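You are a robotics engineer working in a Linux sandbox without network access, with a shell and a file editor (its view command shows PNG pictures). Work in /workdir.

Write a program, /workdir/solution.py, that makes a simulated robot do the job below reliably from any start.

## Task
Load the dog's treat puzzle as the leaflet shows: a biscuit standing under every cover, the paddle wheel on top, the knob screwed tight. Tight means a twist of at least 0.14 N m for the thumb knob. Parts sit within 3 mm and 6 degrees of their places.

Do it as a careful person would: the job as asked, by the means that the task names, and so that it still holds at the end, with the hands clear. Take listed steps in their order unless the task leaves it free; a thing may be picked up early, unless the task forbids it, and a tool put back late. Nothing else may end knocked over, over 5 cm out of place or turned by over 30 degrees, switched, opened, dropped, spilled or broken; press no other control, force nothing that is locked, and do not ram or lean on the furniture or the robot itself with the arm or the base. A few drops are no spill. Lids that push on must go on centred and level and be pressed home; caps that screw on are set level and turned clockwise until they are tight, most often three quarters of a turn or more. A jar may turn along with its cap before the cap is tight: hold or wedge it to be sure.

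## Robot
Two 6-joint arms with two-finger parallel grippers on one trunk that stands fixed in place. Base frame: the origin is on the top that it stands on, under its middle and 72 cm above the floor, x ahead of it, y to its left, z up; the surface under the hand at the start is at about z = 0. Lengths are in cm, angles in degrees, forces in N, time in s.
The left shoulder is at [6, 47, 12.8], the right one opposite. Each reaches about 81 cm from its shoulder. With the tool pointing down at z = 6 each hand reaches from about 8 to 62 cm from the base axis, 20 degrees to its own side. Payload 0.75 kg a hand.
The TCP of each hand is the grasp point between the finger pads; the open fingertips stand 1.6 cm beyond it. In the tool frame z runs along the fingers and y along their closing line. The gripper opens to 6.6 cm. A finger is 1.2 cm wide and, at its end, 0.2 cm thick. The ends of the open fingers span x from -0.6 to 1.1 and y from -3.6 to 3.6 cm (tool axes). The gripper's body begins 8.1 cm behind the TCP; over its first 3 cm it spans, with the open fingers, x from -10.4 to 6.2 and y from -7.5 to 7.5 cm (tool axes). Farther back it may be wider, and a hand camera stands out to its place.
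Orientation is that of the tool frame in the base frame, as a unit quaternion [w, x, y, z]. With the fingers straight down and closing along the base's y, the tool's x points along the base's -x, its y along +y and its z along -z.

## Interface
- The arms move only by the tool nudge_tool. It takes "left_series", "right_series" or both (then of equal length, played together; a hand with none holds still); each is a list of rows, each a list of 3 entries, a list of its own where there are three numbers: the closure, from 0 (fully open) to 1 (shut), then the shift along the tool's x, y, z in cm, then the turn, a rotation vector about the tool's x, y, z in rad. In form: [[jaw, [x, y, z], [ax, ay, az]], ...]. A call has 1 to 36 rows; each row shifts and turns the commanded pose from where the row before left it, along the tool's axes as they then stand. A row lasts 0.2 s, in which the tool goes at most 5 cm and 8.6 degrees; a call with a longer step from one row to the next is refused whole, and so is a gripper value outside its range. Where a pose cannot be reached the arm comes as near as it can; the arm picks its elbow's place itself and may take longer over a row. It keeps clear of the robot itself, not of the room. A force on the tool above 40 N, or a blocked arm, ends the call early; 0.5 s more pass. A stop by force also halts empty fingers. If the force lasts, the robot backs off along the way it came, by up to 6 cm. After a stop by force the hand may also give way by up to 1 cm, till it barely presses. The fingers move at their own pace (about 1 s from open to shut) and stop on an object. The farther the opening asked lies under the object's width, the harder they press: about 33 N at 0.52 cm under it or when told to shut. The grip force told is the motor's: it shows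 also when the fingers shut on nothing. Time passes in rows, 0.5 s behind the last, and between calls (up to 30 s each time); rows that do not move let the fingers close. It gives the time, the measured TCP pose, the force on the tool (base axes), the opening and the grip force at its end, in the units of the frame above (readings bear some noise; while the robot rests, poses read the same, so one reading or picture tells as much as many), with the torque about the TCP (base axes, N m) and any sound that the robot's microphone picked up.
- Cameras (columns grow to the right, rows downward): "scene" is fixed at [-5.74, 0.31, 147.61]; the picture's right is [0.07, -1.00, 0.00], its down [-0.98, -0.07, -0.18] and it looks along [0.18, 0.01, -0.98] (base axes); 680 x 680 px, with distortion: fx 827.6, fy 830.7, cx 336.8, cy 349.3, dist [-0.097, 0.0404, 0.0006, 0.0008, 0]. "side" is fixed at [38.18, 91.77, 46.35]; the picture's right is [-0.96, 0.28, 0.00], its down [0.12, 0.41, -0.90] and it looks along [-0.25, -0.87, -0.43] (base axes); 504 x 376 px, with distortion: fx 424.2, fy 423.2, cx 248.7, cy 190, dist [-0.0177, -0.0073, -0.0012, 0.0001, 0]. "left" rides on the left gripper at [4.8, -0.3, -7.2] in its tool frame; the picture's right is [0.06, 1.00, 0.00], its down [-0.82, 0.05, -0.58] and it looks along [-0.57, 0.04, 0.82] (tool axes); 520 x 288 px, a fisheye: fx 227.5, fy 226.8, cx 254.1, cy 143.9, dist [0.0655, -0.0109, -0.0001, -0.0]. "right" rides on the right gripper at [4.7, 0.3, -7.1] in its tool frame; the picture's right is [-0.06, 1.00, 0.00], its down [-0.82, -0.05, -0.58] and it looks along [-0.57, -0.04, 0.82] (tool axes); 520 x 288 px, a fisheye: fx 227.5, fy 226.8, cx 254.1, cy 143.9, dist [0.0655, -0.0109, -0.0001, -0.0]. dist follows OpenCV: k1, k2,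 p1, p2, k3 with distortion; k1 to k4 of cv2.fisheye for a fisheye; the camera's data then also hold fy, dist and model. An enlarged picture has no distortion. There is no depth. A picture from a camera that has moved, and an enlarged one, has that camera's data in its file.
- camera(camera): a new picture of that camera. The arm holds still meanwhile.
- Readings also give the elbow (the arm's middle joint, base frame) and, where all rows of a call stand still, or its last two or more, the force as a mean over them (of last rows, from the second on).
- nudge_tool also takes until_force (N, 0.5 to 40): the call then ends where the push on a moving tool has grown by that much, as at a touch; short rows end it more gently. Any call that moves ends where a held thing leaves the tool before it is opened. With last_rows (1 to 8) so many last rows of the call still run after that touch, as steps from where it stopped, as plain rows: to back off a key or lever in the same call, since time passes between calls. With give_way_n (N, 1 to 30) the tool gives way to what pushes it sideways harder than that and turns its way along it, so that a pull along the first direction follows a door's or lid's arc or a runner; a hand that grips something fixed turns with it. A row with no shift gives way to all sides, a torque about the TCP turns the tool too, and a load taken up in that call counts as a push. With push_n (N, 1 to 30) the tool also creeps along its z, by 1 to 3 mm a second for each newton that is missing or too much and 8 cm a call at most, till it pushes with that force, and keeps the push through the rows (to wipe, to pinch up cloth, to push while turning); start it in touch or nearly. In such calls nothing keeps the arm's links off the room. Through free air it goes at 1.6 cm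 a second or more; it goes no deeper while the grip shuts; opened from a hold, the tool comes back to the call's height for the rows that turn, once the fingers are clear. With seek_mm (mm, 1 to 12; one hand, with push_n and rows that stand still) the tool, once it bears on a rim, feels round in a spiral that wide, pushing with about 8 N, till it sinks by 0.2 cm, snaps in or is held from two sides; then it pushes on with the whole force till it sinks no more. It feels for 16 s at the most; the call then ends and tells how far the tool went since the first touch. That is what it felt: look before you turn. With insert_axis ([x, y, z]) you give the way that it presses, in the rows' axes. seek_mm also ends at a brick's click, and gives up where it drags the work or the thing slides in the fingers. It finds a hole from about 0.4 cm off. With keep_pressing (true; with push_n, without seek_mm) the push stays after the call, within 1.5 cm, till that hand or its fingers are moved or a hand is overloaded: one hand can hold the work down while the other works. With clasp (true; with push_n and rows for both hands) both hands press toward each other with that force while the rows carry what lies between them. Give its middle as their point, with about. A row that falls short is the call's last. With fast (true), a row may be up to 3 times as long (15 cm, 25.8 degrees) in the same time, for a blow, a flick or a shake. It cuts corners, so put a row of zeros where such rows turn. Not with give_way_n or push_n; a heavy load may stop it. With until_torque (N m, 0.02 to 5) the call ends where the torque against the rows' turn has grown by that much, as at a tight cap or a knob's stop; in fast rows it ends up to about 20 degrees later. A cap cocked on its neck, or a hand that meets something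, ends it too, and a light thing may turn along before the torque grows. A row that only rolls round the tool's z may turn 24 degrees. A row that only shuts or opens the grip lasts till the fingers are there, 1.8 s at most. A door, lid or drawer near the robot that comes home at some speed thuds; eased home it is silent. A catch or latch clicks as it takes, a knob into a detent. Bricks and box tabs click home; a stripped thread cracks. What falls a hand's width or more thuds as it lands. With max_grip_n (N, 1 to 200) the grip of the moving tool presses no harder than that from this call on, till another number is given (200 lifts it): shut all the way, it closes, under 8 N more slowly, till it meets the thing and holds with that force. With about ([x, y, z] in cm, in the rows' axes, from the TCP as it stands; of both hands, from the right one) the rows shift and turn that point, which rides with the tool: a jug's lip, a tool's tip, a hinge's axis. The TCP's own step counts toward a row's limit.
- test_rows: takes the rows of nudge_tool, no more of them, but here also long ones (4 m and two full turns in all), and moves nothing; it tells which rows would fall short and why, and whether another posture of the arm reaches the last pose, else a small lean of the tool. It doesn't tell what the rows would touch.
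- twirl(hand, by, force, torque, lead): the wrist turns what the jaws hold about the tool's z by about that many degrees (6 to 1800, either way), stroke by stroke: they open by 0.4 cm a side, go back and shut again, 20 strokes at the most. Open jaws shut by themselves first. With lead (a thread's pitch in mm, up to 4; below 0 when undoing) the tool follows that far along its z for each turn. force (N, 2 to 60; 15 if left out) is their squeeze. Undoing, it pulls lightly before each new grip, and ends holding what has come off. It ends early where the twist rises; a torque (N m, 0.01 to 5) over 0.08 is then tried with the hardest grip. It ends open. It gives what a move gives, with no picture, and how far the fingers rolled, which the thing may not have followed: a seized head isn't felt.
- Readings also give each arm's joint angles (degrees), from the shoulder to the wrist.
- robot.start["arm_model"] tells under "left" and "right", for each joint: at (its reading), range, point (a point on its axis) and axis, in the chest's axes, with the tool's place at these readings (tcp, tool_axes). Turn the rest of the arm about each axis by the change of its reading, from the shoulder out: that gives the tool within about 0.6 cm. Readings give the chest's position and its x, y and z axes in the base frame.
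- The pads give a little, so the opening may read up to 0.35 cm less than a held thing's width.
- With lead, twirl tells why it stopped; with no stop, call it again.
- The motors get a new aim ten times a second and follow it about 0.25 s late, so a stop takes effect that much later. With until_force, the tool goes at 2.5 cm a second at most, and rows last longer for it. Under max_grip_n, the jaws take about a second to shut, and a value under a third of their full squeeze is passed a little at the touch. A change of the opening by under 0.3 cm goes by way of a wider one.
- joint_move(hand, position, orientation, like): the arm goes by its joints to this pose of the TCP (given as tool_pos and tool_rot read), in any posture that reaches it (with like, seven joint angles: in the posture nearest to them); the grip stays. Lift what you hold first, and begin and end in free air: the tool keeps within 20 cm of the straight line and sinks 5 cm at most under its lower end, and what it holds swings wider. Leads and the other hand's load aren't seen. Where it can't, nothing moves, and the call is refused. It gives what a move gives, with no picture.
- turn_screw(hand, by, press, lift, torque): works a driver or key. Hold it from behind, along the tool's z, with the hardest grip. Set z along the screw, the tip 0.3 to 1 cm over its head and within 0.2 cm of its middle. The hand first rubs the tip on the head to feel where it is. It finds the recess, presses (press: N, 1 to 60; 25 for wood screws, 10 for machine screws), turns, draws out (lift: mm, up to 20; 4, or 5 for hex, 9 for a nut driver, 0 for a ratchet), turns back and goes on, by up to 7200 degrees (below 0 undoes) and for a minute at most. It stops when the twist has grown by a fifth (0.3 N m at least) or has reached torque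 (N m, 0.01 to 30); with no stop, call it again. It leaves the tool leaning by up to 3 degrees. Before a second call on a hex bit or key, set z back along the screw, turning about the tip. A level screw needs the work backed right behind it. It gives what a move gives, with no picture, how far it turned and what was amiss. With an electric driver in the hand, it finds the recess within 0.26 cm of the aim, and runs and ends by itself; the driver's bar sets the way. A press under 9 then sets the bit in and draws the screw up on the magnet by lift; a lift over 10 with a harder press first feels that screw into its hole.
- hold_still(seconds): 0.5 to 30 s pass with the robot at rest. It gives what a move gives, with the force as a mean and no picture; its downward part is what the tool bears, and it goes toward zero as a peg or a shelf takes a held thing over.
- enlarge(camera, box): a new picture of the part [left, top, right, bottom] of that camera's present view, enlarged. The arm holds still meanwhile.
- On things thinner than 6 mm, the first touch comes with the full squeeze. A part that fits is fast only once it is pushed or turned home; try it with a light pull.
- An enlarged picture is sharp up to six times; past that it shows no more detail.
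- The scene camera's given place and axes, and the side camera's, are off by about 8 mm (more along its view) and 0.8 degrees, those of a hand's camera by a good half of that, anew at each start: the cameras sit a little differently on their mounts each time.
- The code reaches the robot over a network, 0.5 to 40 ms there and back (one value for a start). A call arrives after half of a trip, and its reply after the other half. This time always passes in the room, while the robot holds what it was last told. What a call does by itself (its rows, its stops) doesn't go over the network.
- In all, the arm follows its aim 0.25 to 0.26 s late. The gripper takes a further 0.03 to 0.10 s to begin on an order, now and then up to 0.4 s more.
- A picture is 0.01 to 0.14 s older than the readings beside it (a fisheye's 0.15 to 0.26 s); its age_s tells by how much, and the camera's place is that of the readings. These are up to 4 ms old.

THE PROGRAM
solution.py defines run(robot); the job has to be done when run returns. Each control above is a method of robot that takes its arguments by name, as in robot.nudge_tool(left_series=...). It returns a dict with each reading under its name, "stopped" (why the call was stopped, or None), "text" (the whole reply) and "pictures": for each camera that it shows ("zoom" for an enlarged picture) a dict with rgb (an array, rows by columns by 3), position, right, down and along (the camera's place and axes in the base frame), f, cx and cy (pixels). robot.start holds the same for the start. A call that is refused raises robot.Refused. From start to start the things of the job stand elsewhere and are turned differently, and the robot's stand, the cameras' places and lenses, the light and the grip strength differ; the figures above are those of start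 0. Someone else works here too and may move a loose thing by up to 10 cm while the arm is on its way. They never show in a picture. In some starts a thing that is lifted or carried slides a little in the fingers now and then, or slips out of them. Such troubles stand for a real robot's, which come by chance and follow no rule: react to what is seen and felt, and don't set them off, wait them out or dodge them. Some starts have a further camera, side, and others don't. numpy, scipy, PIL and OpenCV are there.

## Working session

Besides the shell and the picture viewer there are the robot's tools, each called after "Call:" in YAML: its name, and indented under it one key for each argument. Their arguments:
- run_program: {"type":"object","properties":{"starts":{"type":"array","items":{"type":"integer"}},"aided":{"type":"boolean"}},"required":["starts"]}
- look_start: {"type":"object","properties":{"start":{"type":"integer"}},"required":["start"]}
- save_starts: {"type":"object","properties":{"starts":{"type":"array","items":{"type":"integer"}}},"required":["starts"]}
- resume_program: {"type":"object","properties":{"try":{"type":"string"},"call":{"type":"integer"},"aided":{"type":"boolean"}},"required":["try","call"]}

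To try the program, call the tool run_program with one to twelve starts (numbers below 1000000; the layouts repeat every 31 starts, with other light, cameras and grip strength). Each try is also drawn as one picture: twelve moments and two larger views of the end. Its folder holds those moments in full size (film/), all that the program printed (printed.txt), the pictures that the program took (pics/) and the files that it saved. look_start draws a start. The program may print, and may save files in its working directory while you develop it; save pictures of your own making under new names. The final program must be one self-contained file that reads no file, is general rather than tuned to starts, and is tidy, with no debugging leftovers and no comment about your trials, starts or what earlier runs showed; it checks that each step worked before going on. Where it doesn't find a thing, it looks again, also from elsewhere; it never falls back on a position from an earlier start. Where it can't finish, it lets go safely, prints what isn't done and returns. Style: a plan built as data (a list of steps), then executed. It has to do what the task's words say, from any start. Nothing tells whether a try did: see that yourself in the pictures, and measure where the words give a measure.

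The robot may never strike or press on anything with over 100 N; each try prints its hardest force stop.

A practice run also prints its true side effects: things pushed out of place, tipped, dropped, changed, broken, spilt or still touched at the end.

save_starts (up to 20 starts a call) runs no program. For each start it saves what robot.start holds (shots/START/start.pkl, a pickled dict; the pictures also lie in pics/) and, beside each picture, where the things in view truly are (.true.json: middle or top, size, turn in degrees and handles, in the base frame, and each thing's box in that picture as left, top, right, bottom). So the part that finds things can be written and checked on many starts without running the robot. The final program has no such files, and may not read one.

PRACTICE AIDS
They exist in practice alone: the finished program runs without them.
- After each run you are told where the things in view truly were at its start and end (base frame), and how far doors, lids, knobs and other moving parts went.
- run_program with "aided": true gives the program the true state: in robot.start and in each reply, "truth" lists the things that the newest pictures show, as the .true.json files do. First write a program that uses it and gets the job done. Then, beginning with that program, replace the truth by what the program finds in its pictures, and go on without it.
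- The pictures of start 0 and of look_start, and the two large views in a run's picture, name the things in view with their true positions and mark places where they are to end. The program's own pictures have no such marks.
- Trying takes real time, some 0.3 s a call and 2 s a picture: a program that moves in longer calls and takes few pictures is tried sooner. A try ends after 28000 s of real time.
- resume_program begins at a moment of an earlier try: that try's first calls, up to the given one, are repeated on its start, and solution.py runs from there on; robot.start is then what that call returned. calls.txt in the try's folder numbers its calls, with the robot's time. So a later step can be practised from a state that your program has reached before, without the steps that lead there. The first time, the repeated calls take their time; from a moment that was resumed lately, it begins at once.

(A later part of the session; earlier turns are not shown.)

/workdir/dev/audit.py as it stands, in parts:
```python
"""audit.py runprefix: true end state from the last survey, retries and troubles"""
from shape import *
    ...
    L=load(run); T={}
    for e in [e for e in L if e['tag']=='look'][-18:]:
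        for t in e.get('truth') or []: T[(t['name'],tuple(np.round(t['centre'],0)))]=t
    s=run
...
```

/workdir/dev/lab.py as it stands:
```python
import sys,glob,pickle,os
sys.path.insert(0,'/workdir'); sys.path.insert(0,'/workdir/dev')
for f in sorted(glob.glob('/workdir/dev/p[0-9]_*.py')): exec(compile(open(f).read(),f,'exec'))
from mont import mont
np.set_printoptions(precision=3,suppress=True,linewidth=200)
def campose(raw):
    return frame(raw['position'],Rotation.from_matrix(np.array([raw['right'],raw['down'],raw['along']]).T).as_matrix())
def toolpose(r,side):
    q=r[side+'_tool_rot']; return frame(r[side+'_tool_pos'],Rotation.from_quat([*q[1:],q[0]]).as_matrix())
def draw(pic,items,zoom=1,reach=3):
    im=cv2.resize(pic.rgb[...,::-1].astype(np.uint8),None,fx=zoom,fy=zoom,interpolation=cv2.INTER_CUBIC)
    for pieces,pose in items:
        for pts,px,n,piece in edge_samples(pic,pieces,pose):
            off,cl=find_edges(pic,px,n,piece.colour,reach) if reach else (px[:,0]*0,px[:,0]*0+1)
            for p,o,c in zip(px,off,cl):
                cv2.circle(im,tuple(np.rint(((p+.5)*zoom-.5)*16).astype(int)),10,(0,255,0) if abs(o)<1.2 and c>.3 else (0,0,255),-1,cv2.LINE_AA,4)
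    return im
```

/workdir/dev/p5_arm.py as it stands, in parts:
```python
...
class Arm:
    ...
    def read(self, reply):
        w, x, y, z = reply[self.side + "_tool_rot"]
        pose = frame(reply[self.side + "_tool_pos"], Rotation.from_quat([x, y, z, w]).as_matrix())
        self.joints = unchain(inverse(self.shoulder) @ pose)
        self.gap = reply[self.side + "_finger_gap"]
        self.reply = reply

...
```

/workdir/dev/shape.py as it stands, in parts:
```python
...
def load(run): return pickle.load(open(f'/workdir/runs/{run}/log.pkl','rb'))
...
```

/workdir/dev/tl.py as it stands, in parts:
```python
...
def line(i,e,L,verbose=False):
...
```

```bash
cd /workdir/dev; export OMP_NUM_THREADS=1 OPENBLAS_NUM_THREADS=1
python - <<'E'
s=open('audit.py').read()
s=s.replace("for e in [e for e in L if e['tag']=='look'][-18:]:\n        for t in e.get('truth') or []: T[(t['name'],tuple(np.round(t['centre'],0)))]=t","for t in max([e['truth'] for e in L if e['tag']=='look' and e.get('truth')][-3:][::-1] or [[]],key=len): T[len(T)]=t")
open('audit.py','w').write(s)
E
python audit.py 023 022_start36
cat > v.py <<'E'
from shape import *
import tl
for run in ('023_start44','023_start49'):
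    L=load(run)
    for i,e in enumerate(L):
        if e['tag']=='trouble' and ('left the tool' in e['text']):
            j=max(k for k in range(i) if L[k]['tag']=='choose'); print(run,tl.line(j,L[j],L)); name=L[j]['name']
            for k in range(i-3,i): print('   ',(tl.line(k,L[k],L,2) or '')[:170])
            print('   sound',[x for x in L[i-1]['reply']['text'].split('\n') if 'heard' in x])
            for rng in (L[j:i],L[i:i+60]):
                print('   ',{(tuple(t['centre']),t['yaw'],t['tilt']) for x in rng if x['tag']=='look' for t in x['truth'] or [] if t['name'].endswith(name)})
E
python v.py
```

```text
022_start36 b6 0.19/0/0 c6 0.16/0/0 h1 0.14/0/0 w1 0.12/0/3 k1 0.20/0/0 | retries | troubles
023_start32 b6 0.19/0/0 c6 0.09/0/0 h1 0.10/0/0 w1 0.02/0/0 k1 0.10/0/0 | retries | troubles
023_start37 b6 0.24/0/0 c6 0.16/0/0 h1 0.10/0/0 w1 0.06/0/3 k1 0.10/0/0 | retries | troubles
023_start40 b6 0.19/0/0 c6 0.15/0/0 h1 0.00/0/0 w1 0.10/0/2 k1 0.10/0/0 | retries wheel@668 wheel@689 | troubles
023_start42 b6 0.20/0/0 c6 0.14/0/0 h1 0.10/0/0 w1 0.05/0/0 k1 0.10/0/0 | retries | troubles
023_start43 b6 0.16/0/0 c6 0.07/0/0 h1 0.10/0/0 w1 0.14/0/0 k1 0.10/0/0 | retries | troubles 216
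023_start44 b6 0.28/0/0 c6 0.13/0/0 h1 0.10/0/0 w1 0.09/0/0 k1 0.10/0/0 | retries cover@584 | troubles 728
023_start47 b6 0.23/0/0 c6 0.14/0/0 h1 0.10/0/0 w1 0.14/0/0 k1 0.10/0/0 | retries wheel@721 | troubles
023_start48 b6 0.17/0/0 c6 0.18/0/1 h1 0.00/0/0 w1 0.02/0/1 k1 0.10/0/0 | retries | troubles 234
023_start49 b6 0.17/0/0 c6 0.12/0/0 h1 0.10/0/0 w1 0.02/0/1 k1 0.10/0/0 | retries | troubles 172 738
023_start50 b6 0.20/0/0 c6 0.16/0/1 h1 0.00/0/0 w1 0.09/0/1 k1 0.10/0/0 | retries | troubles
023_start69 b6 0.12/0/0 c6 0.08/0/0 h1 0.00/0/0 w1 0.02/0/0 k1 0.10/0/0 | retries | troubles 134
023_start70 b6 0.23/0/0 c6 0.17/0/0 h1 0.10/0/0 w1 0.03/0/0 k1 0.30/0/0 | retries cover@539 cover@554 cover@573 cover@592 cover@609 | troubles
023_start44 716 CHOOSE paddle wheel left cost 1.0 tilt -8 at [36.1 20.3 -0. ] lean 0 -> [35.4 -1.5] relay False
    725   play left tool [36.41 20.28  2.57] q [-42.   15.  111.5   1.1  44.4 -12.8] lag [ 0.1 -0.   0.8  0.4  0.  -0.5] F [1.8, -1.4, 2.8] gap 5.1   t 665
    726   play left tool [36.38 20.36  2.34] q [-42.   15.3 111.5   1.4  44.4 -13. ] lag [ 0.2 -0.3  0.7  0.1 -0.  -0.3] F [1.4, -1.4, 2.1] gap 3.7  {'max_grip_n': 25} t 666
    727   play left tool [37.87 14.47 15.65] q [-45.4  15.5  83.3  -1.2  73.8   5.9] lag [-13.   35.7 -53.6  -7.5  20.6  59.1] F [7.8, -6.7, 1.5] gap 0.0 stopped in row 8 (le
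   sound []
    {((36.5, 22.1, 0.8), 1.0, 0)}
    {((36.7, 22.1, 0.8), 0.0, 0)}
023_start49 725 CHOOSE paddle wheel left cost 0.6 tilt -8 at [38.8 22.7 -0.3] lean 0 -> [31.6 -2.6] relay False
    735   play left tool [39.12 22.72  2.12] q [-37.9  17.1 108.1   4.1  47.4 -48.9] lag [-0.2 -0.4  0.5 -0.4  0.4 -0.3] F [0.6, -1.7, 3.3] gap 5.1   t 667
    736   play left tool [39.14 22.78  2.1 ] q [-37.9  17.1 108.2   4.4  47.3 -49.6] lag [-0.1 -0.4  0.4 -0.7  0.4  0.5] F [-1.3, 0.2, 3.2] gap 3.7  {'max_grip_n': 25} t 669
    737   play left tool [39.79 18.45 14.66] q [-41.2  13.9  86.6   1.6  72.9 -31. ] lag [-20.9  32.8 -49.7 -11.   16.7  88. ] F [8.5, -7.2, 1.0] gap 0.0 stopped in row 8 (le
   sound []
    {((41.5, 22.8, 0.8), -84.0, 0)}
    {((41.7, 23.2, 0.8), -84.0, 0)}
```

```bash
cd /workdir; cat dev/build.sh; wc -l dev/p*.py solution.py; ls; ls runs 2>/dev/null | tail -5
```

```text
#!/bin/bash
cd /workdir
if [ "$1" = final ]; then cat dev/p[1-9]_*.py | grep -v '#DEV' > solution.py; else cat dev/p[0-9]_*.py > solution.py; fi
python3 -m py_compile solution.py
    15 dev/p0_dev.py
    95 dev/p1_geom.py
    49 dev/p2_kin.py
   226 dev/p3_vision.py
    79 dev/p4_parts.py
   203 dev/p5_arm.py
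   199 dev/p6_find.py
   137 dev/p7_plan.py
   535 dev/p8_job.py
  1538 solution.py
  3076 total
__pycache__
dev
dev_bak1
m.png
m0.png
m1.png
mont.py
pics
runs
shots
solution.py
start0
023_start48
023_start49
023_start50
023_start69
023_start70
```

```bash
cd /workdir; cp -r dev dev_bak2; cat dev/p0_dev.py dev/p1_geom.py dev/p2_kin.py dev/p3_vision.py
```

```text
import pickle  #DEV
RECORD = []  #DEV
def LOG(arm, tag, **data):  #DEV
    if tag == "fit":  #DEV
        if not getattr(LOG, "fits", False): return  #DEV
        data["pictures"] = [getattr(p, "index", None) for p in data["pictures"]]  #DEV
    if tag == "look":  #DEV
        p = data["picture"]; p.index = len(RECORD); raw = dict(data.pop("raw")); raw["rgb"] = cv2.imencode(".png", raw["rgb"])[1]  #DEV
        data = dict(raw=raw, truth=data["truth"], camera=p.camera, pjoints=p.joints, wood=p.wood, mount=arm.mount, errors=arm.errors)  #DEV
    if "pieces" in data: data["pieces"] = [tuple(q) for q in data["pieces"]]  #DEV
    if "fit" in data: data["fit"] = tuple(data["fit"])  #DEV
    if arm is not None: data.update(side=arm.side, joints=arm.joints, tool=arm.tool(), gap=arm.gap, reply={k: v for k, v in arm.reply.items() if k != "pictures"})  #DEV
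    RECORD.append(dict(tag=tag, **data))  #DEV
def SAVE():  #DEV
    pickle.dump(RECORD, open("log.pkl", "wb"))  #DEV
from collections import namedtuple
from contextlib import suppress
from dataclasses import dataclass

import cv2
import numpy as np
from scipy.ndimage import gaussian_filter1d, map_coordinates
from scipy.optimize import least_squares, linear_sum_assignment
from scipy.spatial.transform import Rotation

# ---------------------------------------------------------------- geometry

UP = np.array([0.0, 0.0, 1.0])
DOWN = np.diag([-1.0, 1.0, -1.0])


def spin(rotvec):
    return cv2.Rodrigues(np.asarray(rotvec, float))[0]


def turn(axis, degrees):
    return spin(np.eye(3)["xyz".index(axis)] * np.radians(degrees))


def rotvec(matrix):
    return Rotation.from_matrix(matrix).as_rotvec()


def frame(position=(0, 0, 0), axes=None):
    pose = np.eye(4)
    pose[:3, 3] = position
    if axes is not None:
        pose[:3, :3] = axes
    return pose


def inverse(pose):
    return frame(-pose[:3, :3].T @ pose[:3, 3], pose[:3, :3].T)


def apply(pose, points):
    return np.asarray(points, float) @ pose[:3, :3].T + pose[:3, 3]


def shifted(pose, offset):
    return frame(pose[:3, 3] + offset, pose[:3, :3])


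def twisted(pose, twist):
    """The pose moved by a shift and a turn, both in its own axes."""
    return pose @ frame(twist[:3], spin(twist[3:]))


def twist_to(pose, other):
    step = inverse(pose) @ other
    return np.r_[step[:3, 3], rotvec(step[:3, :3])]


def yaw_of(pose):
    return np.degrees(np.arctan2(pose[1, 0], pose[0, 0]))


def tilt_of(pose):
    return np.degrees(np.arccos(np.clip(pose[2, 2], -1, 1)))


def wrap(degrees, period=360.0):
    return (degrees + period / 2) % period - period / 2


def unit(vectors):
    return vectors / (np.linalg.norm(vectors, axis=-1, keepdims=True) + 1e-12)


def belief(shift, degrees, axes=np.eye(3)):
    """The information matrix of a pose that is known to so many cm and degrees.

    These count along outer axes, in which the pose's own are given."""
    sigma = np.r_[np.ones(3) * shift, np.radians(np.ones(3) * degrees)]
    root = np.kron(np.eye(2), axes) / sigma[:, None]
    return root.T @ root


def ring(sides, half_width, z):
    """Corners of a regular polygon with a flat towards x; no sides is a circle."""
    count = sides or 40
    angles = (np.arange(count) + 0.5) * 2 * np.pi / count
    radius = half_width / np.cos(np.pi / count)
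    return np.c_[radius * np.cos(angles), radius * np.sin(angles), np.full(count, z)]


def prism(sides, half_width, bottom, top, bevel=0.0, foot_bevel=0.0, drop=None):
    """Corners of an upright prism; the bevel at its top reaches down by drop."""
    return np.vstack([ring(sides, half_width - foot_bevel, bottom), ring(sides, half_width, bottom + foot_bevel),
                      ring(sides, half_width, top - (drop or bevel)), ring(sides, half_width - bevel, top)])

# ---------------------------------------------------------------- kinematics

UPPER_ARM, FOREARM, HAND, CROOK = 30.594, 30.0, 20.0, 11.31
FLANGE = np.array([[0.0, 0, 1], [0, 1, 0], [-1, 0, 0]])
JOINT_RANGE = np.array([[-170, -100, 19, -150, 12, -171], [170, 68, 170, 150, 124, 171]])


def turns(axis, degrees):
    """Rotations about a base axis, for any number of angles."""
    angles = np.radians(degrees)
    i, j = {"x": (1, 2), "y": (2, 0), "z": (0, 1)}[axis]
    result = np.tile(np.eye(3), np.shape(angles) + (1, 1))
    result[..., i, i] = result[..., j, j] = np.cos(angles)
    result[..., j, i] = np.sin(angles)
    result[..., i, j] = -np.sin(angles)
    return result


def frames(positions, axes):
    poses = np.zeros(np.broadcast_shapes(np.shape(positions)[:-1], np.shape(axes)[:-2]) + (4, 4))
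    poses[..., :3, :3], poses[..., :3, 3], poses[..., 3, 3] = axes, positions, 1
    return poses


def chain(joints):
    """The tool's pose, seen from the shoulder, at these joint angles."""
    q = np.moveaxis(np.asarray(joints, float), -1, 0)
    waist = turns("z", q[0])
    upper = waist @ turns("y", q[1] + CROOK - 90)
    fore = waist @ turns("y", q[1] + q[2] - 90)
    axes = fore @ turns("x", q[3]) @ turns("y", q[4]) @ turns("x", q[5]) @ FLANGE
    return frames(UPPER_ARM * upper[..., 0] + FOREARM * fore[..., 0] + HAND * axes[..., 2], axes)


def unchain(poses, reach=UPPER_ARM + FOREARM - 1e-6):
    """The joint angles for tool poses seen from the shoulder, with the wrist drawn in to reach."""
    x, y, z = np.moveaxis(poses[..., :3, 3] - HAND * poses[..., :3, 2], -1, 0)
    span = np.clip(np.sqrt(x * x + y * y + z * z), 5, reach)
    rise = np.arccos((UPPER_ARM ** 2 + span ** 2 - FOREARM ** 2) / (2 * UPPER_ARM * span))
    bend = np.arccos((UPPER_ARM ** 2 + FOREARM ** 2 - span ** 2) / (2 * UPPER_ARM * FOREARM))
    waist = np.degrees(np.arctan2(y, x))
    shoulder = 90 - CROOK - np.degrees(np.arctan2(z, np.hypot(x, y)) + rise)
    elbow = 180 + CROOK - np.degrees(bend)
    fore = turns("z", waist) @ turns("y", shoulder + elbow - 90)
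    m = np.swapaxes(fore, -1, -2) @ poses[..., :3, :3] @ FLANGE.T
    wrist = np.degrees([np.arctan2(m[..., 1, 0], -m[..., 2, 0]), np.arccos(np.clip(m[..., 0, 0], -1, 1)),
                        np.arctan2(m[..., 0, 1], m[..., 0, 2])])
    return np.stack([waist, shoulder, elbow, *wrist], -1)
# ---------------------------------------------------------------- pictures

# Colours as log(red / green) and log(blue / green), relative to the table's wood; gloss turns red and orange pink.
HUES = {"teal": [(-0.95, 0.22)], "red": [(0.94, 0.14), (0.42, 0.3)], "orange": [(0.46, -0.49), (0.42, -0.1)],
        "yellow": [(0.02, -0.89)], "blue": [(-0.51, 0.72)], "tan": [(0.2, -0.36)], "core": [(0.42, 0.14)]}
WOOD = (0.13, -0.16, 4.84)


def ramp(values, low, high):
    return np.clip((values - low) / (high - low), 0, 1)


def hue_likeness(a, b, hue):
    strength = np.hypot(*hue)
    depth = (a * hue[0] + b * hue[1]) / strength ** 2
    across = np.abs(a * hue[1] - b * hue[0]) / strength
    return ramp(depth, 0.22, 0.7) * ramp(-across / (0.1 + 0.25 * strength * np.maximum(depth, 0.3)), -1.6, -0.8)


class Picture:
    """A camera picture with its lens and the camera's pose; points are in the camera's axes."""

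    def __init__(self, raw, wood=WOOD):
        self.rgb = raw["rgb"].astype(np.float32)
        self.focal = np.array([raw["f"], raw.get("fy", raw["f"])])
        self.centre = np.array([raw["cx"], raw["cy"]])
        self.fisheye = np.array(raw["dist"], float) if raw.get("model") == "fisheye" else None
        self.wood = np.array(wood)
        self.camera = np.eye(4)
        self.size = np.array(self.rgb.shape[1::-1])
        self.blocked = np.zeros(self.rgb.shape[:2], np.uint8)

    def pixels(self, points):
        side, depth = points[..., :2], points[..., 2:]
        if self.fisheye is None:
            return side / np.maximum(depth, 1e-3) * self.focal + self.centre
        radius = np.linalg.norm(side, axis=-1, keepdims=True) + 1e-9
        angle = np.minimum(np.arctan2(radius, depth), 1.5)
        bent = angle * np.polyval(np.r_[self.fisheye[::-1], 1], angle ** 2)
        return side * bent / radius * self.focal + self.centre

    def rays(self, pixels):
        side = (np.asarray(pixels, float) - self.centre) / self.focal
        if self.fisheye is None:
            return unit(np.concatenate([side, np.ones_like(side[..., :1])], -1))
        bent = np.linalg.norm(side, axis=-1, keepdims=True) + 1e-9
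        angle = bent
        for _ in range(6):
            angle = bent / np.polyval(np.r_[self.fisheye[::-1], 1], angle ** 2)
        return np.concatenate([side / bent * np.sin(angle), np.cos(angle)], -1)

    def colours(self, pixels):
        at = [pixels[..., 1], pixels[..., 0]]
        return np.stack([map_coordinates(self.rgb[..., c], at, order=1, mode="nearest") for c in range(3)], -1)

    def inside(self, pixels, border=2):
        return np.all((pixels >= border) & (pixels <= self.size - 1 - border), -1)

    def free(self, pixels, mask=None):
        """Which pixels lie in the picture and are not hidden."""
        at = np.clip(np.rint(pixels), 0, self.size - 1).astype(int)
        return self.inside(pixels) & ((self.blocked if mask is None else mask)[at[..., 1], at[..., 0]] == 0)

    def paint(self, mask, corners, margin=0.0):
        """Mark the outline of a convex body in a mask, wider by a margin in cm."""
        corners = corners[corners[:, 2] > 0.5]
        if len(corners) < 3:
            return
        points, _ = along(outline(corners), 0.3)
        polygon = np.clip(np.rint(self.pixels(points)), -4000, 4000).astype(np.int32)
        cv2.fillPoly(mask, [polygon], 1)
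        if margin:
            width = 2 * margin * self.focal[0] / np.linalg.norm(corners, axis=1).mean()
            cv2.polylines(mask, [polygon], True, 1, int(max(2, round(width))))

    def tones(self, rgb):
        """Hue (two values) and log brightness, relative to the wood."""
        log = np.log(rgb + 4)
        return (log[..., 0] - log[..., 1] - self.wood[0], log[..., 2] - log[..., 1] - self.wood[1],
                log.mean(-1) - self.wood[2])

    def likeness(self, colour, rgb):
        """How much each pixel looks like a named colour, from 0 to 1."""
        a, b, light = self.tones(rgb)
        if colour == "cream":
            return ramp(a, -0.55, -0.25) * ramp(-b, -0.5, -0.3)
        if colour == "ivory":
            return ramp(b - a + 0.35 * light, 0, 1)
        if colour == "black":
            return ramp(-light, 0.15, 0.6) * ramp(b - a, 0.05, 0.28) * ramp(a, -0.6, -0.4) * ramp(-b, -0.62, -0.48)
        if colour == "dark":
            return ramp(-light, -0.4, 1.6)
        if colour == "glossy":
            return np.maximum(ramp(-light, 0.3, 1.2), ramp(b - a, 0.3, 0.55))
        if colour == "steel":
            return ramp(a, -0.65, -0.3)
        return np.max([hue_likeness(a, b, hue) for hue in HUES[colour]], axis=0)


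def outline(corners):
    """The corners of a convex body that form its silhouette, in order."""
    flat = corners[:, :2] / np.maximum(corners[:, 2:], 0.3)
    return corners[cv2.convexHull((flat * 1000).astype(np.float32), returnPoints=False)[:, 0]]


def along(loop, step):
    """Evenly spaced points on a closed polygon and the direction at each."""
    edges = np.roll(loop, -1, 0) - loop
    lengths = np.linalg.norm(edges, axis=1) + 1e-9
    ends = np.cumsum(lengths)
    count = int(np.clip(ends[-1] / step, 16, 400))
    at = (np.arange(count) + 0.5) * ends[-1] / count
    index = np.minimum(np.searchsorted(ends, at), len(loop) - 1)
    ahead = edges[index] / lengths[index, None]
    return loop[index] + ahead * (at - ends[index] + lengths[index])[:, None], ahead


# ---------------------------------------------------------------- fitting models to edges

# A convex body or, with a facing direction, a flat mark. A colour that begins
# with "-" surrounds the piece instead of filling it; "any" takes every edge.
# What lies under the floor, a height in the room, is sunk in a hole.
Piece = namedtuple("Piece", "corners colour weight facing floor", defaults=(1.0, None, -np.inf))
Fit = namedtuple("Fit", "pose seen share information")
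NUDGES = [twisted(np.eye(4), 1e-4 * axis) for axis in np.eye(6)]


def edge_samples(picture, pieces, pose):
    """The visible outline points of a model: position, pixel, outward normal, piece."""
    hidden = picture.blocked.copy()
    placed = [apply(pose, piece.corners) for piece in pieces]
    nearness = [np.linalg.norm(corners.mean(0)) + 1e3 * (np.ptp(piece.corners[:, 0]) > 20) - 4 * (piece.facing is not None)
                for piece, corners in zip(pieces, placed)]
    heights = [-round(piece.corners[:, 2].max() + 0.3 * (piece.facing is not None), 1) for piece in pieces]
    samples = []
    for index in sorted(range(len(pieces)), key=lambda i: (heights[i], nearness[i])):
        piece, corners = pieces[index], placed[index]
        middle = corners.mean(0)
        if corners[:, 2].max() < 1 or (piece.facing is not None and (pose[:3, :3] @ piece.facing) @ unit(middle) > -0.25):
            continue
        if piece.colour:
            points, ahead = along(outline(corners), np.linalg.norm(middle) * 2.5 / (picture.focal[0] * 227) ** 0.5)
            pixels = picture.pixels(points)
            tangent = unit(picture.pixels(points + 0.01 * ahead) - pixels)
            normal = np.c_[tangent[:, 1], -tangent[:, 0]]
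            keep = picture.free(pixels, hidden) & (points[:, 2] > 1) & (apply(picture.camera, points)[:, 2] > piece.floor)
            if keep.any():
                samples.append((points[keep], pixels[keep], normal[keep], piece))
        if piece.facing is None:
            picture.paint(hidden, corners, 0.08)
    return samples


def find_edges(picture, pixels, normal, colour, reach):
    """Along each normal, the offset of the edge where the colour ends, and its clearness.

    Gloss and shade wash colours out, so within a short reach an edge of any sort counts too."""
    soft = 1.0 if picture.fisheye is not None else 1.4
    offsets = np.arange(-reach - 3 * soft, reach + 3 * soft + 0.1, 0.5)
    line = pixels[:, None] + offsets[None, :, None] * normal[:, None]
    tangent = np.c_[-normal[:, 1], normal[:, 0]][:, None]
    rgb = sum(picture.colours(line + k * soft * tangent) for k in (-1, 0, 1)) / 3
    drop = np.linalg.norm(gaussian_filter1d(np.log(rgb + 8), 2 * soft, axis=1, order=1, mode="nearest"), axis=2) * 10 * soft
    if colour != "any":
        like = picture.likeness(colour.lstrip("-"), rgb) * (-1 if colour[0] == "-" else 1)
        fading = -gaussian_filter1d(like, 2.4 * soft, axis=1, order=1, mode="nearest") * 6 * soft
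        drop = fading + 0.25 * ramp(drop, 0.15, 0.5) * (reach < 4 * soft)
    usable = picture.free(line) & (np.abs(offsets) <= reach)
    best = np.argmax(drop * usable * np.exp(-0.5 * (offsets / (0.8 * reach)) ** 2), 1)
    rows = np.arange(len(best))
    slope = np.linalg.norm(gaussian_filter1d(rgb, 1.4, axis=1, order=1, mode="nearest"), axis=2)
    near = np.abs(offsets - offsets[best][:, None]) <= 1.5 * soft
    peak = np.clip(np.argmax(slope * near, 1), 1, len(offsets) - 2)
    before, top, after = slope[rows, peak - 1], slope[rows, peak], slope[rows, peak + 1]
    true_peak = (top >= before) & (top >= after)
    fine = offsets[peak] + 0.25 * np.clip((before - after) / np.minimum(before - 2 * top + after, -1e-6), -1, 1)
    clear = ramp(drop[rows, best] * usable[rows, best], 0.1, 0.4) * np.where(true_peak, 1, 0.4)
    return np.where(true_peak, fine, offsets[best]), clear


class Matches:
    """A model's outline points, paired with edges that lie within so many pixels in one picture."""

    def __init__(self, picture, pieces, pose, width):
        self.picture, self.width = picture, width
        local = inverse(picture.camera) @ pose
        columns = [(np.zeros((0, 3)), np.zeros((0, 2)), np.zeros((0, 2)), [], [])]
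        for points, pixels, normal, piece in edge_samples(picture, pieces, local):
            offset, clear = find_edges(picture, pixels, normal, piece.colour, width)
            columns.append((apply(inverse(local), points), pixels + offset[:, None] * normal, normal, clear,
                            np.full(len(clear), piece.weight)))
        self.points, self.found, self.normal, self.clear, self.trust = map(np.concatenate, zip(*columns))

    def misfit(self, pose):
        """How far each point lies from its edge, in widths."""
        pixels = self.picture.pixels(apply(inverse(self.picture.camera) @ pose, self.points))
        return np.sum((pixels - self.found) * self.normal, 1) / self.width


def fit_model(pictures, pieces, guess, prior, reach):
    """A model's pose from its edges, which are sought within reach cm of a guess with this information matrix."""
    pose = guess
    for progress in np.linspace(0, 1, 5):
        views = []
        for picture in pictures:
            fine = 2.0 if picture.fisheye is not None else 3.0
            coarse = max(reach * picture.focal[0] / np.linalg.norm(picture.camera[:3, 3] - guess[:3, 3]), fine + 1)
            views.append(Matches(picture, pieces, pose, coarse * (fine / coarse) ** progress))
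        clear, trust = np.concatenate([view.clear for view in views]), np.concatenate([view.trust for view in views])
        if len(clear) < 8:
            return Fit(guess, 0, 0.0, prior)

        def misfit(candidate):
            return np.concatenate([view.misfit(candidate) for view in views])

        error = misfit(pose)
        jacobian = np.array([(misfit(pose @ nudge) - error) / 1e-4 for nudge in NUDGES]).T
        for shrink in (0.7, 0.4, 0.25):
            weight = trust * clear / (1 + (error / shrink) ** 2) ** 2 / 0.6 ** 2
            information = jacobian.T @ (jacobian * weight[:, None]) + prior
            pose = twisted(pose, np.linalg.solve(information, prior @ twist_to(pose, guess) - jacobian.T @ (weight * error)))
            error = misfit(pose)
    good = (np.abs(error) < 0.5) & (clear > 0.3)
    fit = Fit(pose, int(good.sum()), float(np.average(good, weights=trust)), information)
    LOG(None, "fit", pictures=pictures, pieces=pieces, guess=guess, prior=prior, reach=reach, fit=fit)  #DEV
    return fit
```

```bash
cd /workdir; cat dev/p4_parts.py dev/p5_arm.py
```

```text
# ---------------------------------------------------------------- the puzzle's parts

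# Every part has its origin in the middle of its foot and its axis along z; lengths are in cm.
DECK, SPIGOT_TOP, POST_TOP = 2.0, 3.135, 8.5
BOARD_RADIUS, WELL_CIRCLE = 12.435, 8.4
WELL_SIDES = (0, 4, 6, 0, 4, 6)
WELLS = [turn("z", 60 * k) @ [WELL_CIRCLE, 0, 0] for k in range(6)]
BOARD = [Piece(prism(0, BOARD_RADIUS, 0, DECK, 0.3), "teal"), Piece(prism(0, 0.405, 7.55, POST_TOP, 0.11, drop=0.3), "steel")]
POST_TIP = Piece(ring(0, 0.303, POST_TOP), "any", 2.0, UP)
for well, sides in zip(WELLS, WELL_SIDES):
    BOARD += [Piece(prism(sides, 1.6, DECK, SPIGOT_TOP, 0.07) + well, "cream"),
              Piece(ring(0, 1.127, SPIGOT_TOP) + well, "dark", facing=UP)]


@dataclass(eq=False)
class Kind:
    name: str
    colour: str
    pieces: list
    radius: float  # of the circle round its body
    height: float
    width: float  # between the fingers
    pinch: float  # the height at which the fingers take it
    period: int  # it looks the same after this turn; 0 for any turn


def cover(name, colour, sides, radius):
    return Kind(name, colour, [Piece(prism(sides, 1.96, 0, 3.45, 0.1), colour)], radius, 3.5, 4.0, 1.85, sides and 360 // sides)


def blade(degrees):
    flat = np.vstack([ring(24, 1.52, 0) + [8.42, 0, 0], [[1.3, 0.885, 0], [1.3, -0.885, 0]]])
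    return np.vstack([flat + 0.08 * UP, flat + 0.51 * UP]) @ turn("z", degrees).T


BISCUIT = Kind("biscuit", "tan", [Piece(prism(0, 0.955, 0, 2.6, 0.155, 0.155), "tan"), Piece(ring(0, 0.49, 2.6), "core", facing=UP),
                                  Piece(ring(0, 0.49, 0), "core", facing=-UP)], 0.95, 2.6, 1.9, 2.0, 0)
COVERS = {0: cover("round cover", "blue", 0, 2.0), 4: cover("square cover", "orange", 4, 2.8),
          6: cover("hexagonal cover", "yellow", 6, 2.3)}
HUB = Kind("spinner hub", "ivory", [Piece(prism(0, 1.497, 0, 3.9, 0.05, 0.07), "any"), Piece(ring(0, 1.496, 3.86), "any", facing=UP),
                                    Piece(ring(0, 0.442, 3.79), "dark", facing=UP)], 1.5, 3.9, 3.0, 2.2, 0)
BOSS = [Piece(prism(0, 1.84, 0, 1.57), "red"), Piece(ring(0, 1.839, 1.57), "any", facing=UP), Piece(ring(0, 0.553, 1.57), "any", facing=UP)]
BLADES = [Piece(blade(degrees), "red") for degrees in (90, 210, 330)]
WHEEL = Kind("paddle wheel", "red", BOSS + BLADES, 1.85, 1.6, 3.7, 1.2, 120)
LOBES = np.vstack([prism(12, 0.58, 0.3, 1.9, 0.3) + turn("z", 30 + 60 * k) @ [1.29, 0, 0] for k in range(6)])
KNOB = Kind("thumb knob", "black", [Piece(LOBES, "black")], 1.87, 1.9, 3.65, 1.1, 60)
KIT = [BISCUIT] * 6 + list(COVERS.values()) * 2 + [HUB, WHEEL, KNOB]


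@dataclass(eq=False)
class Place:
    """A part's pose on the board, and the height of what it has to pass on its way down."""
    kind: Kind
    pose: np.ndarray
    threshold: float

    def rise(self):
        """How far above its place the part hangs clear."""
        return self.threshold - self.pose[2, 3] + 0.8


WELL_PLACES = [Place(BISCUIT, frame(well + DECK * UP), SPIGOT_TOP) for well in WELLS]
COVER_PLACES = [Place(COVERS[sides], frame(well + DECK * UP), DECK + BISCUIT.height) for well, sides in zip(WELLS, WELL_SIDES)]
HUB_PLACE = Place(HUB, frame(DECK * UP), POST_TOP)
WHEEL_PLACE = Place(WHEEL, frame((DECK + HUB.height) * UP), POST_TOP)
# The knob is set on the tip of the post; screwed tight, it lies on the wheel.
KNOB_PLACE = Place(KNOB, frame((POST_TOP - 0.3) * UP), POST_TOP)
KNOB_HOME = DECK + HUB.height + WHEEL.height

FINGER_TIP = [(x, y, 1.41) for x in (-0.08, 0.896) for y in (-0.07, 0.083)]
FINGER_END = FINGER_TIP + [(x, y, -2.0) for x in (-1.173, 1.55) for y in (0.195, 1.647)]
FINGER = FINGER_TIP + [(x, y, -3.6) for x in (-1.7, 1.86) for y in (0.3, 2.4)]
FINGER_ROOT = [(x, y, z) for x in (-2.0, 2.1) for y in (0.3, 3.6) for z in (-3.7, -6.9)]


def both_fingers(corners, gap):
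    """A finger's corners on either side, in the tool's axes."""
    return [(np.array(corners) + [0, gap / 2, 0]) * [1, side, 1] for side in (1, -1)]

# ---------------------------------------------------------------- one arm with its gripper and camera

FULL_GAP = 6.6
# Joint offsets (degrees), shift of the base (cm), shift (cm) and lean (degrees) of the tool.
ERROR_MEAN = np.array([0, 0, 0, 0, 0, 0, 0, 0, -0.2, 0, 0, 0, 0, 0])
ERROR_SPREAD = np.array([2, 2, 2, 2, 2, 2, 0.6, 0.4, 0.4, 0.12, 0.12, 0.12, 0.4, 0.4])
# A retreat by so many degrees takes each joint through the play that its friction leaves.
RUN_UP = np.array([1.1, 3.4, 2.4, 1.3, 1.3, 1.3])
SHORT = "out of reach"


class Trouble(Exception):
    """A step did not go as planned."""


def camera_pose(raw):
    axes = np.array([raw["right"], raw["down"], raw["along"]], float).T
    return frame(raw["position"], Rotation.from_matrix(axes).as_matrix())


class Arm:
    """Poses are true ones; joint angles are those that the motors read."""

    def __init__(self, robot, side):
        start = robot.start
        self.robot, self.side = robot, side
        self.sign = 1 if side == "left" else -1
        self.shoulder = frame(np.add(start["chest position"], start["arm_model"][side]["point"][1]))
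        self.adjust(ERROR_MEAN)
        self.read(start)
        self.aim = self.joints
        self.lead = np.zeros((2, 6))
        self.jaw = 0.0
        self.still = True
        self.held = self.grip = None
        self.shunned = []
        self.wood = WOOD
        self.given_mount = self.mount = inverse(self.shoulder @ chain(self.joints)) @ camera_pose(start["pictures"][side])
        self.lens = Picture(start["pictures"][side])

    def adjust(self, errors):
        self.errors = errors
        self.base = shifted(self.shoulder, errors[6:9])
        self.flange = frame(errors[9:12], spin(np.radians([errors[12], errors[13], 0])))

    def tool(self, joints=None):
        return self.base @ chain((self.joints if joints is None else joints) + self.errors[:6]) @ self.flange

    def joints_for(self, poses, **options):
        return unchain(inverse(self.base) @ poses @ inverse(self.flange), **options) - self.errors[:6]

    def read(self, reply):
        w, x, y, z = reply[self.side + "_tool_rot"]
        pose = frame(reply[self.side + "_tool_pos"], Rotation.from_quat([x, y, z, w]).as_matrix())
        self.joints = unchain(inverse(self.shoulder) @ pose)
        self.gap = reply[self.side + "_finger_gap"]
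        self.reply = reply

    def rows(self, path):
        poses = chain(np.vstack([self.aim, path]))
        steps = [twist_to(here, there) for here, there in zip(poses, poses[1:])]
        return [[self.jaw, step[:3].tolist(), step[3:].tolist()] for step in steps]

    def paced(self, waypoints, pace):
        """Joint angles along the waypoints, one for each row, with about pace cm between them."""
        corners = np.vstack([self.aim, waypoints])
        fine = np.vstack([np.linspace(a, b, 12, endpoint=False) for a, b in zip(corners, corners[1:])] + [corners[-1]])
        poses = chain(fine)
        shift = np.linalg.norm(np.diff(poses[:, :3, 3], axis=0), axis=1)
        swing = np.linalg.norm(np.diff(poses[:, :3, :3], axis=0), axis=(1, 2)) / np.sqrt(2)
        way = np.r_[0, np.cumsum(np.maximum(shift / pace, swing / 0.135) + 1e-9)]
        marks = np.linspace(0, way[-1], int(way[-1]) + 2)[1:]
        return np.array([np.interp(marks, way, column) for column in fine.T]).T

    def can_follow(self, waypoints):
        try:
            reply = self.robot.test_rows(**{self.side + "_series": self.rows(waypoints)})
        except self.robot.Refused:
            return False
        return "would fall short" not in reply["text"]

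    def play(self, path, **options):
        """Follow joint angles row by row; tells why the motion was cut short, if it was."""
        path, self.still = np.asarray(path), False
        for first in range(0, len(path), 36):
            part = path[first:first + 36]
            try:
                self.read(self.robot.nudge_tool(**{self.side + "_series": self.rows(part)}, **options))
            except self.robot.Refused as refusal:
                return str(refusal)
            LOG(self, "play", aim=part[-1], options=options)  #DEV
            stopped = self.reply["stopped"] or (SHORT if "out of reach" in self.reply["text"] else None)
            if stopped:
                self.aim = self.joints
                return stopped
            self.aim = part[-1]
        return None

    def move(self, waypoints, pace=4.0):
        """A move through free air."""
        stopped = self.play(self.paced(waypoints, pace))
        if stopped == SHORT and np.abs(self.joints - waypoints[-1]).max() < 20:
            stopped = self.play(self.paced(waypoints[-1:], pace))
        if stopped:
            raise Trouble(f"the {self.side} arm's move was cut short ({stopped})")
        self.aim = np.clip(self.aim, self.joints - RUN_UP, self.joints + RUN_UP)

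    def set_gap(self, gap, **options):
        self.jaw = float(np.clip(1 - gap / FULL_GAP, 0, 1))
        self.play([self.aim], **options)

    def descent(self, pose, depths):
        """Joint angles that take the fingertips straight down from a pose.

        The shoulder has the most play, so it never turns back: the other joints make up for that."""
        path = self.joints_for(np.array([shifted(pose, -depth * UP) for depth in np.r_[0, depths]]))
        tips = self.tool(path[0] + np.vstack([np.zeros(6), 0.01 * np.eye(6)])) @ frame(2.5 * UP)
        jacobian = np.array([twist_to(tips[0], tip) * [1, 1, 1, 3, 3, 3] for tip in tips[1:]]).T
        makeup = np.linalg.lstsq(np.delete(jacobian, 1, 1), -jacobian[:, 1], rcond=None)[0]
        return (path + np.outer(np.maximum.accumulate(path[:, 1]) - path[:, 1], np.insert(makeup, 1, 1)))[1:]

    def settle(self, pose, point, tolerance, tries=8):
        """Bring a point of the tool over its place, with each joint moving as it will in a descent.

        Friction then holds the same lag on the way down. Tells the remaining sideways error."""
        goal = self.joints_for(pose)
        sense = np.where(self.descent(pose, [1.0])[0] - goal < -0.03, -1, 1)
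        sense[1:3] = 1
        which = (sense > 0).astype(int), np.arange(6)
        self.lead[1, 1:3] = (self.aim - self.joints)[1:3]
        for attempt in range(tries):
            end = goal + self.lead[which]
            back = end - sense * RUN_UP
            stopped = self.play(np.vstack([self.paced([back], 3.0), np.linspace(back, end, 5)]))
            if stopped:
                raise Trouble(f"the {self.side} arm's move was cut short ({stopped})")
            self.lead[which] = np.clip(self.lead[which] + (goal - self.joints) * (0.5 if attempt else 0.9), -4, 4)
            miss = apply(self.tool(), point) - apply(pose, point)
            LOG(self, "settle", miss=miss)  #DEV
            if np.hypot(*miss[:2]) < tolerance * (1 + 0.12 * attempt) and abs(miss[2]) < 0.3:
                break
        return np.hypot(*miss[:2])

    def lower(self, height, first=2.5):
        """Go straight down to a height, stage by stage while nothing is in the way; tells how far above it the tool stays."""
        start, lead = self.tool(), (self.aim - self.joints) * [0.3, 1, 1, 1, 1, 1]
        total, done = start[2, 3] - height, 0.0
        for depth in np.r_[np.arange(first, total - 0.3, 2.0), total]:
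            stopped = self.play(self.descent(start, np.linspace(done, depth, int(abs(depth - done) / 0.4) + 2)[1:]) + lead)
            if stopped or self.tool()[2, 3] - (start[2, 3] - depth) > 0.6:
                break
            done = depth
        return self.tool()[2, 3] - height

    def lift(self, rise):
        """Go straight up; shoulder and elbow are led through their play at once, so that the hand does not swerve."""
        start, lead = self.tool(), self.aim - self.joints
        poses = np.array([shifted(start, step * UP) for step in np.linspace(0, rise, int(rise / 0.7) + 2)[1:]])
        path = self.joints_for(poses, reach=60.4)
        self.play(path + lead - (path[0] < self.joints) * [0, 0.9, 1.0, 0, 0, 0])

    def roll(self, degrees):
        """Turn the tool about its own axis, clockwise as seen from behind; tells the twist that the wrist then bears."""
        steps = np.linspace(0, degrees, int(abs(degrees) / 6.1) + 2)[1:]
        stopped = self.play(self.aim + np.outer(steps, np.eye(6)[5]))
        if stopped:
            raise Trouble(f"the {self.side} wrist's turn was cut short ({stopped})")
        return -np.dot(self.reply[self.side + "_moment"], chain(self.joints)[:3, 2])

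    def look(self, target=None, size=None):
        """A picture from the hand; with a target and its size in cm, an enlarged one.

        Pictures are older than the readings beside them, so the arm first comes to rest."""
        if not self.still:
            self.read(self.robot.hold_still(seconds=0.5))
            self.still = True
        if target is None:
            reply = self.robot.camera(camera=self.side)
        else:
            point = apply(inverse(self.tool() @ self.mount), target)
            half = int(np.clip(0.5 * size * self.lens.focal[0] / np.linalg.norm(point), 50, self.lens.size[1] // 2))
            middle = np.clip(self.lens.pixels(point), half, self.lens.size - half).astype(int)
            reply = self.robot.enlarge(camera=self.side, box=np.r_[middle - half, middle + half].tolist())
        raw = next(iter(reply["pictures"].values()))
        picture = Picture(raw, self.wood)
        picture.joints = unchain(inverse(self.shoulder) @ camera_pose(raw) @ inverse(self.given_mount))
        picture.camera = self.tool(picture.joints) @ self.mount
        for corners in both_fingers(FINGER, self.gap) + both_fingers(FINGER_ROOT, self.gap):
            picture.paint(picture.blocked, apply(inverse(self.mount), corners), 0.08)
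        LOG(self, "look", raw=raw, picture=picture, truth=reply.get("truth"))  #DEV
        return picture

    def fit_fingers(self):
        """Where the camera sees the open fingers, in the tool's axes as the robot gives them."""
        picture = self.look(apply(self.tool(), [0.4, 0, 0.3]), 8.8)
        picture.camera = self.given_mount
        rays = picture.rays(np.dstack(np.meshgrid(*map(np.arange, picture.size)))) @ self.given_mount[:3, :3].T
        picture.blocked[:] = (-rays[..., 0] > 0.85 * rays[..., 2]) | (np.abs(rays[..., 1]) > 0.66 * rays[..., 2])
        fingers = both_fingers(FINGER_END, self.gap)
        fits = [fit_model([picture], [Piece(corners, colour) for corners in fingers], frame(depth * self.given_mount[:3, 2]), belief(0.5, 0.4), 1.0)
                for colour in ("glossy", "dark") for depth in (0, 1, -1)]
        return max(fits, key=lambda fit: fit.share)
```

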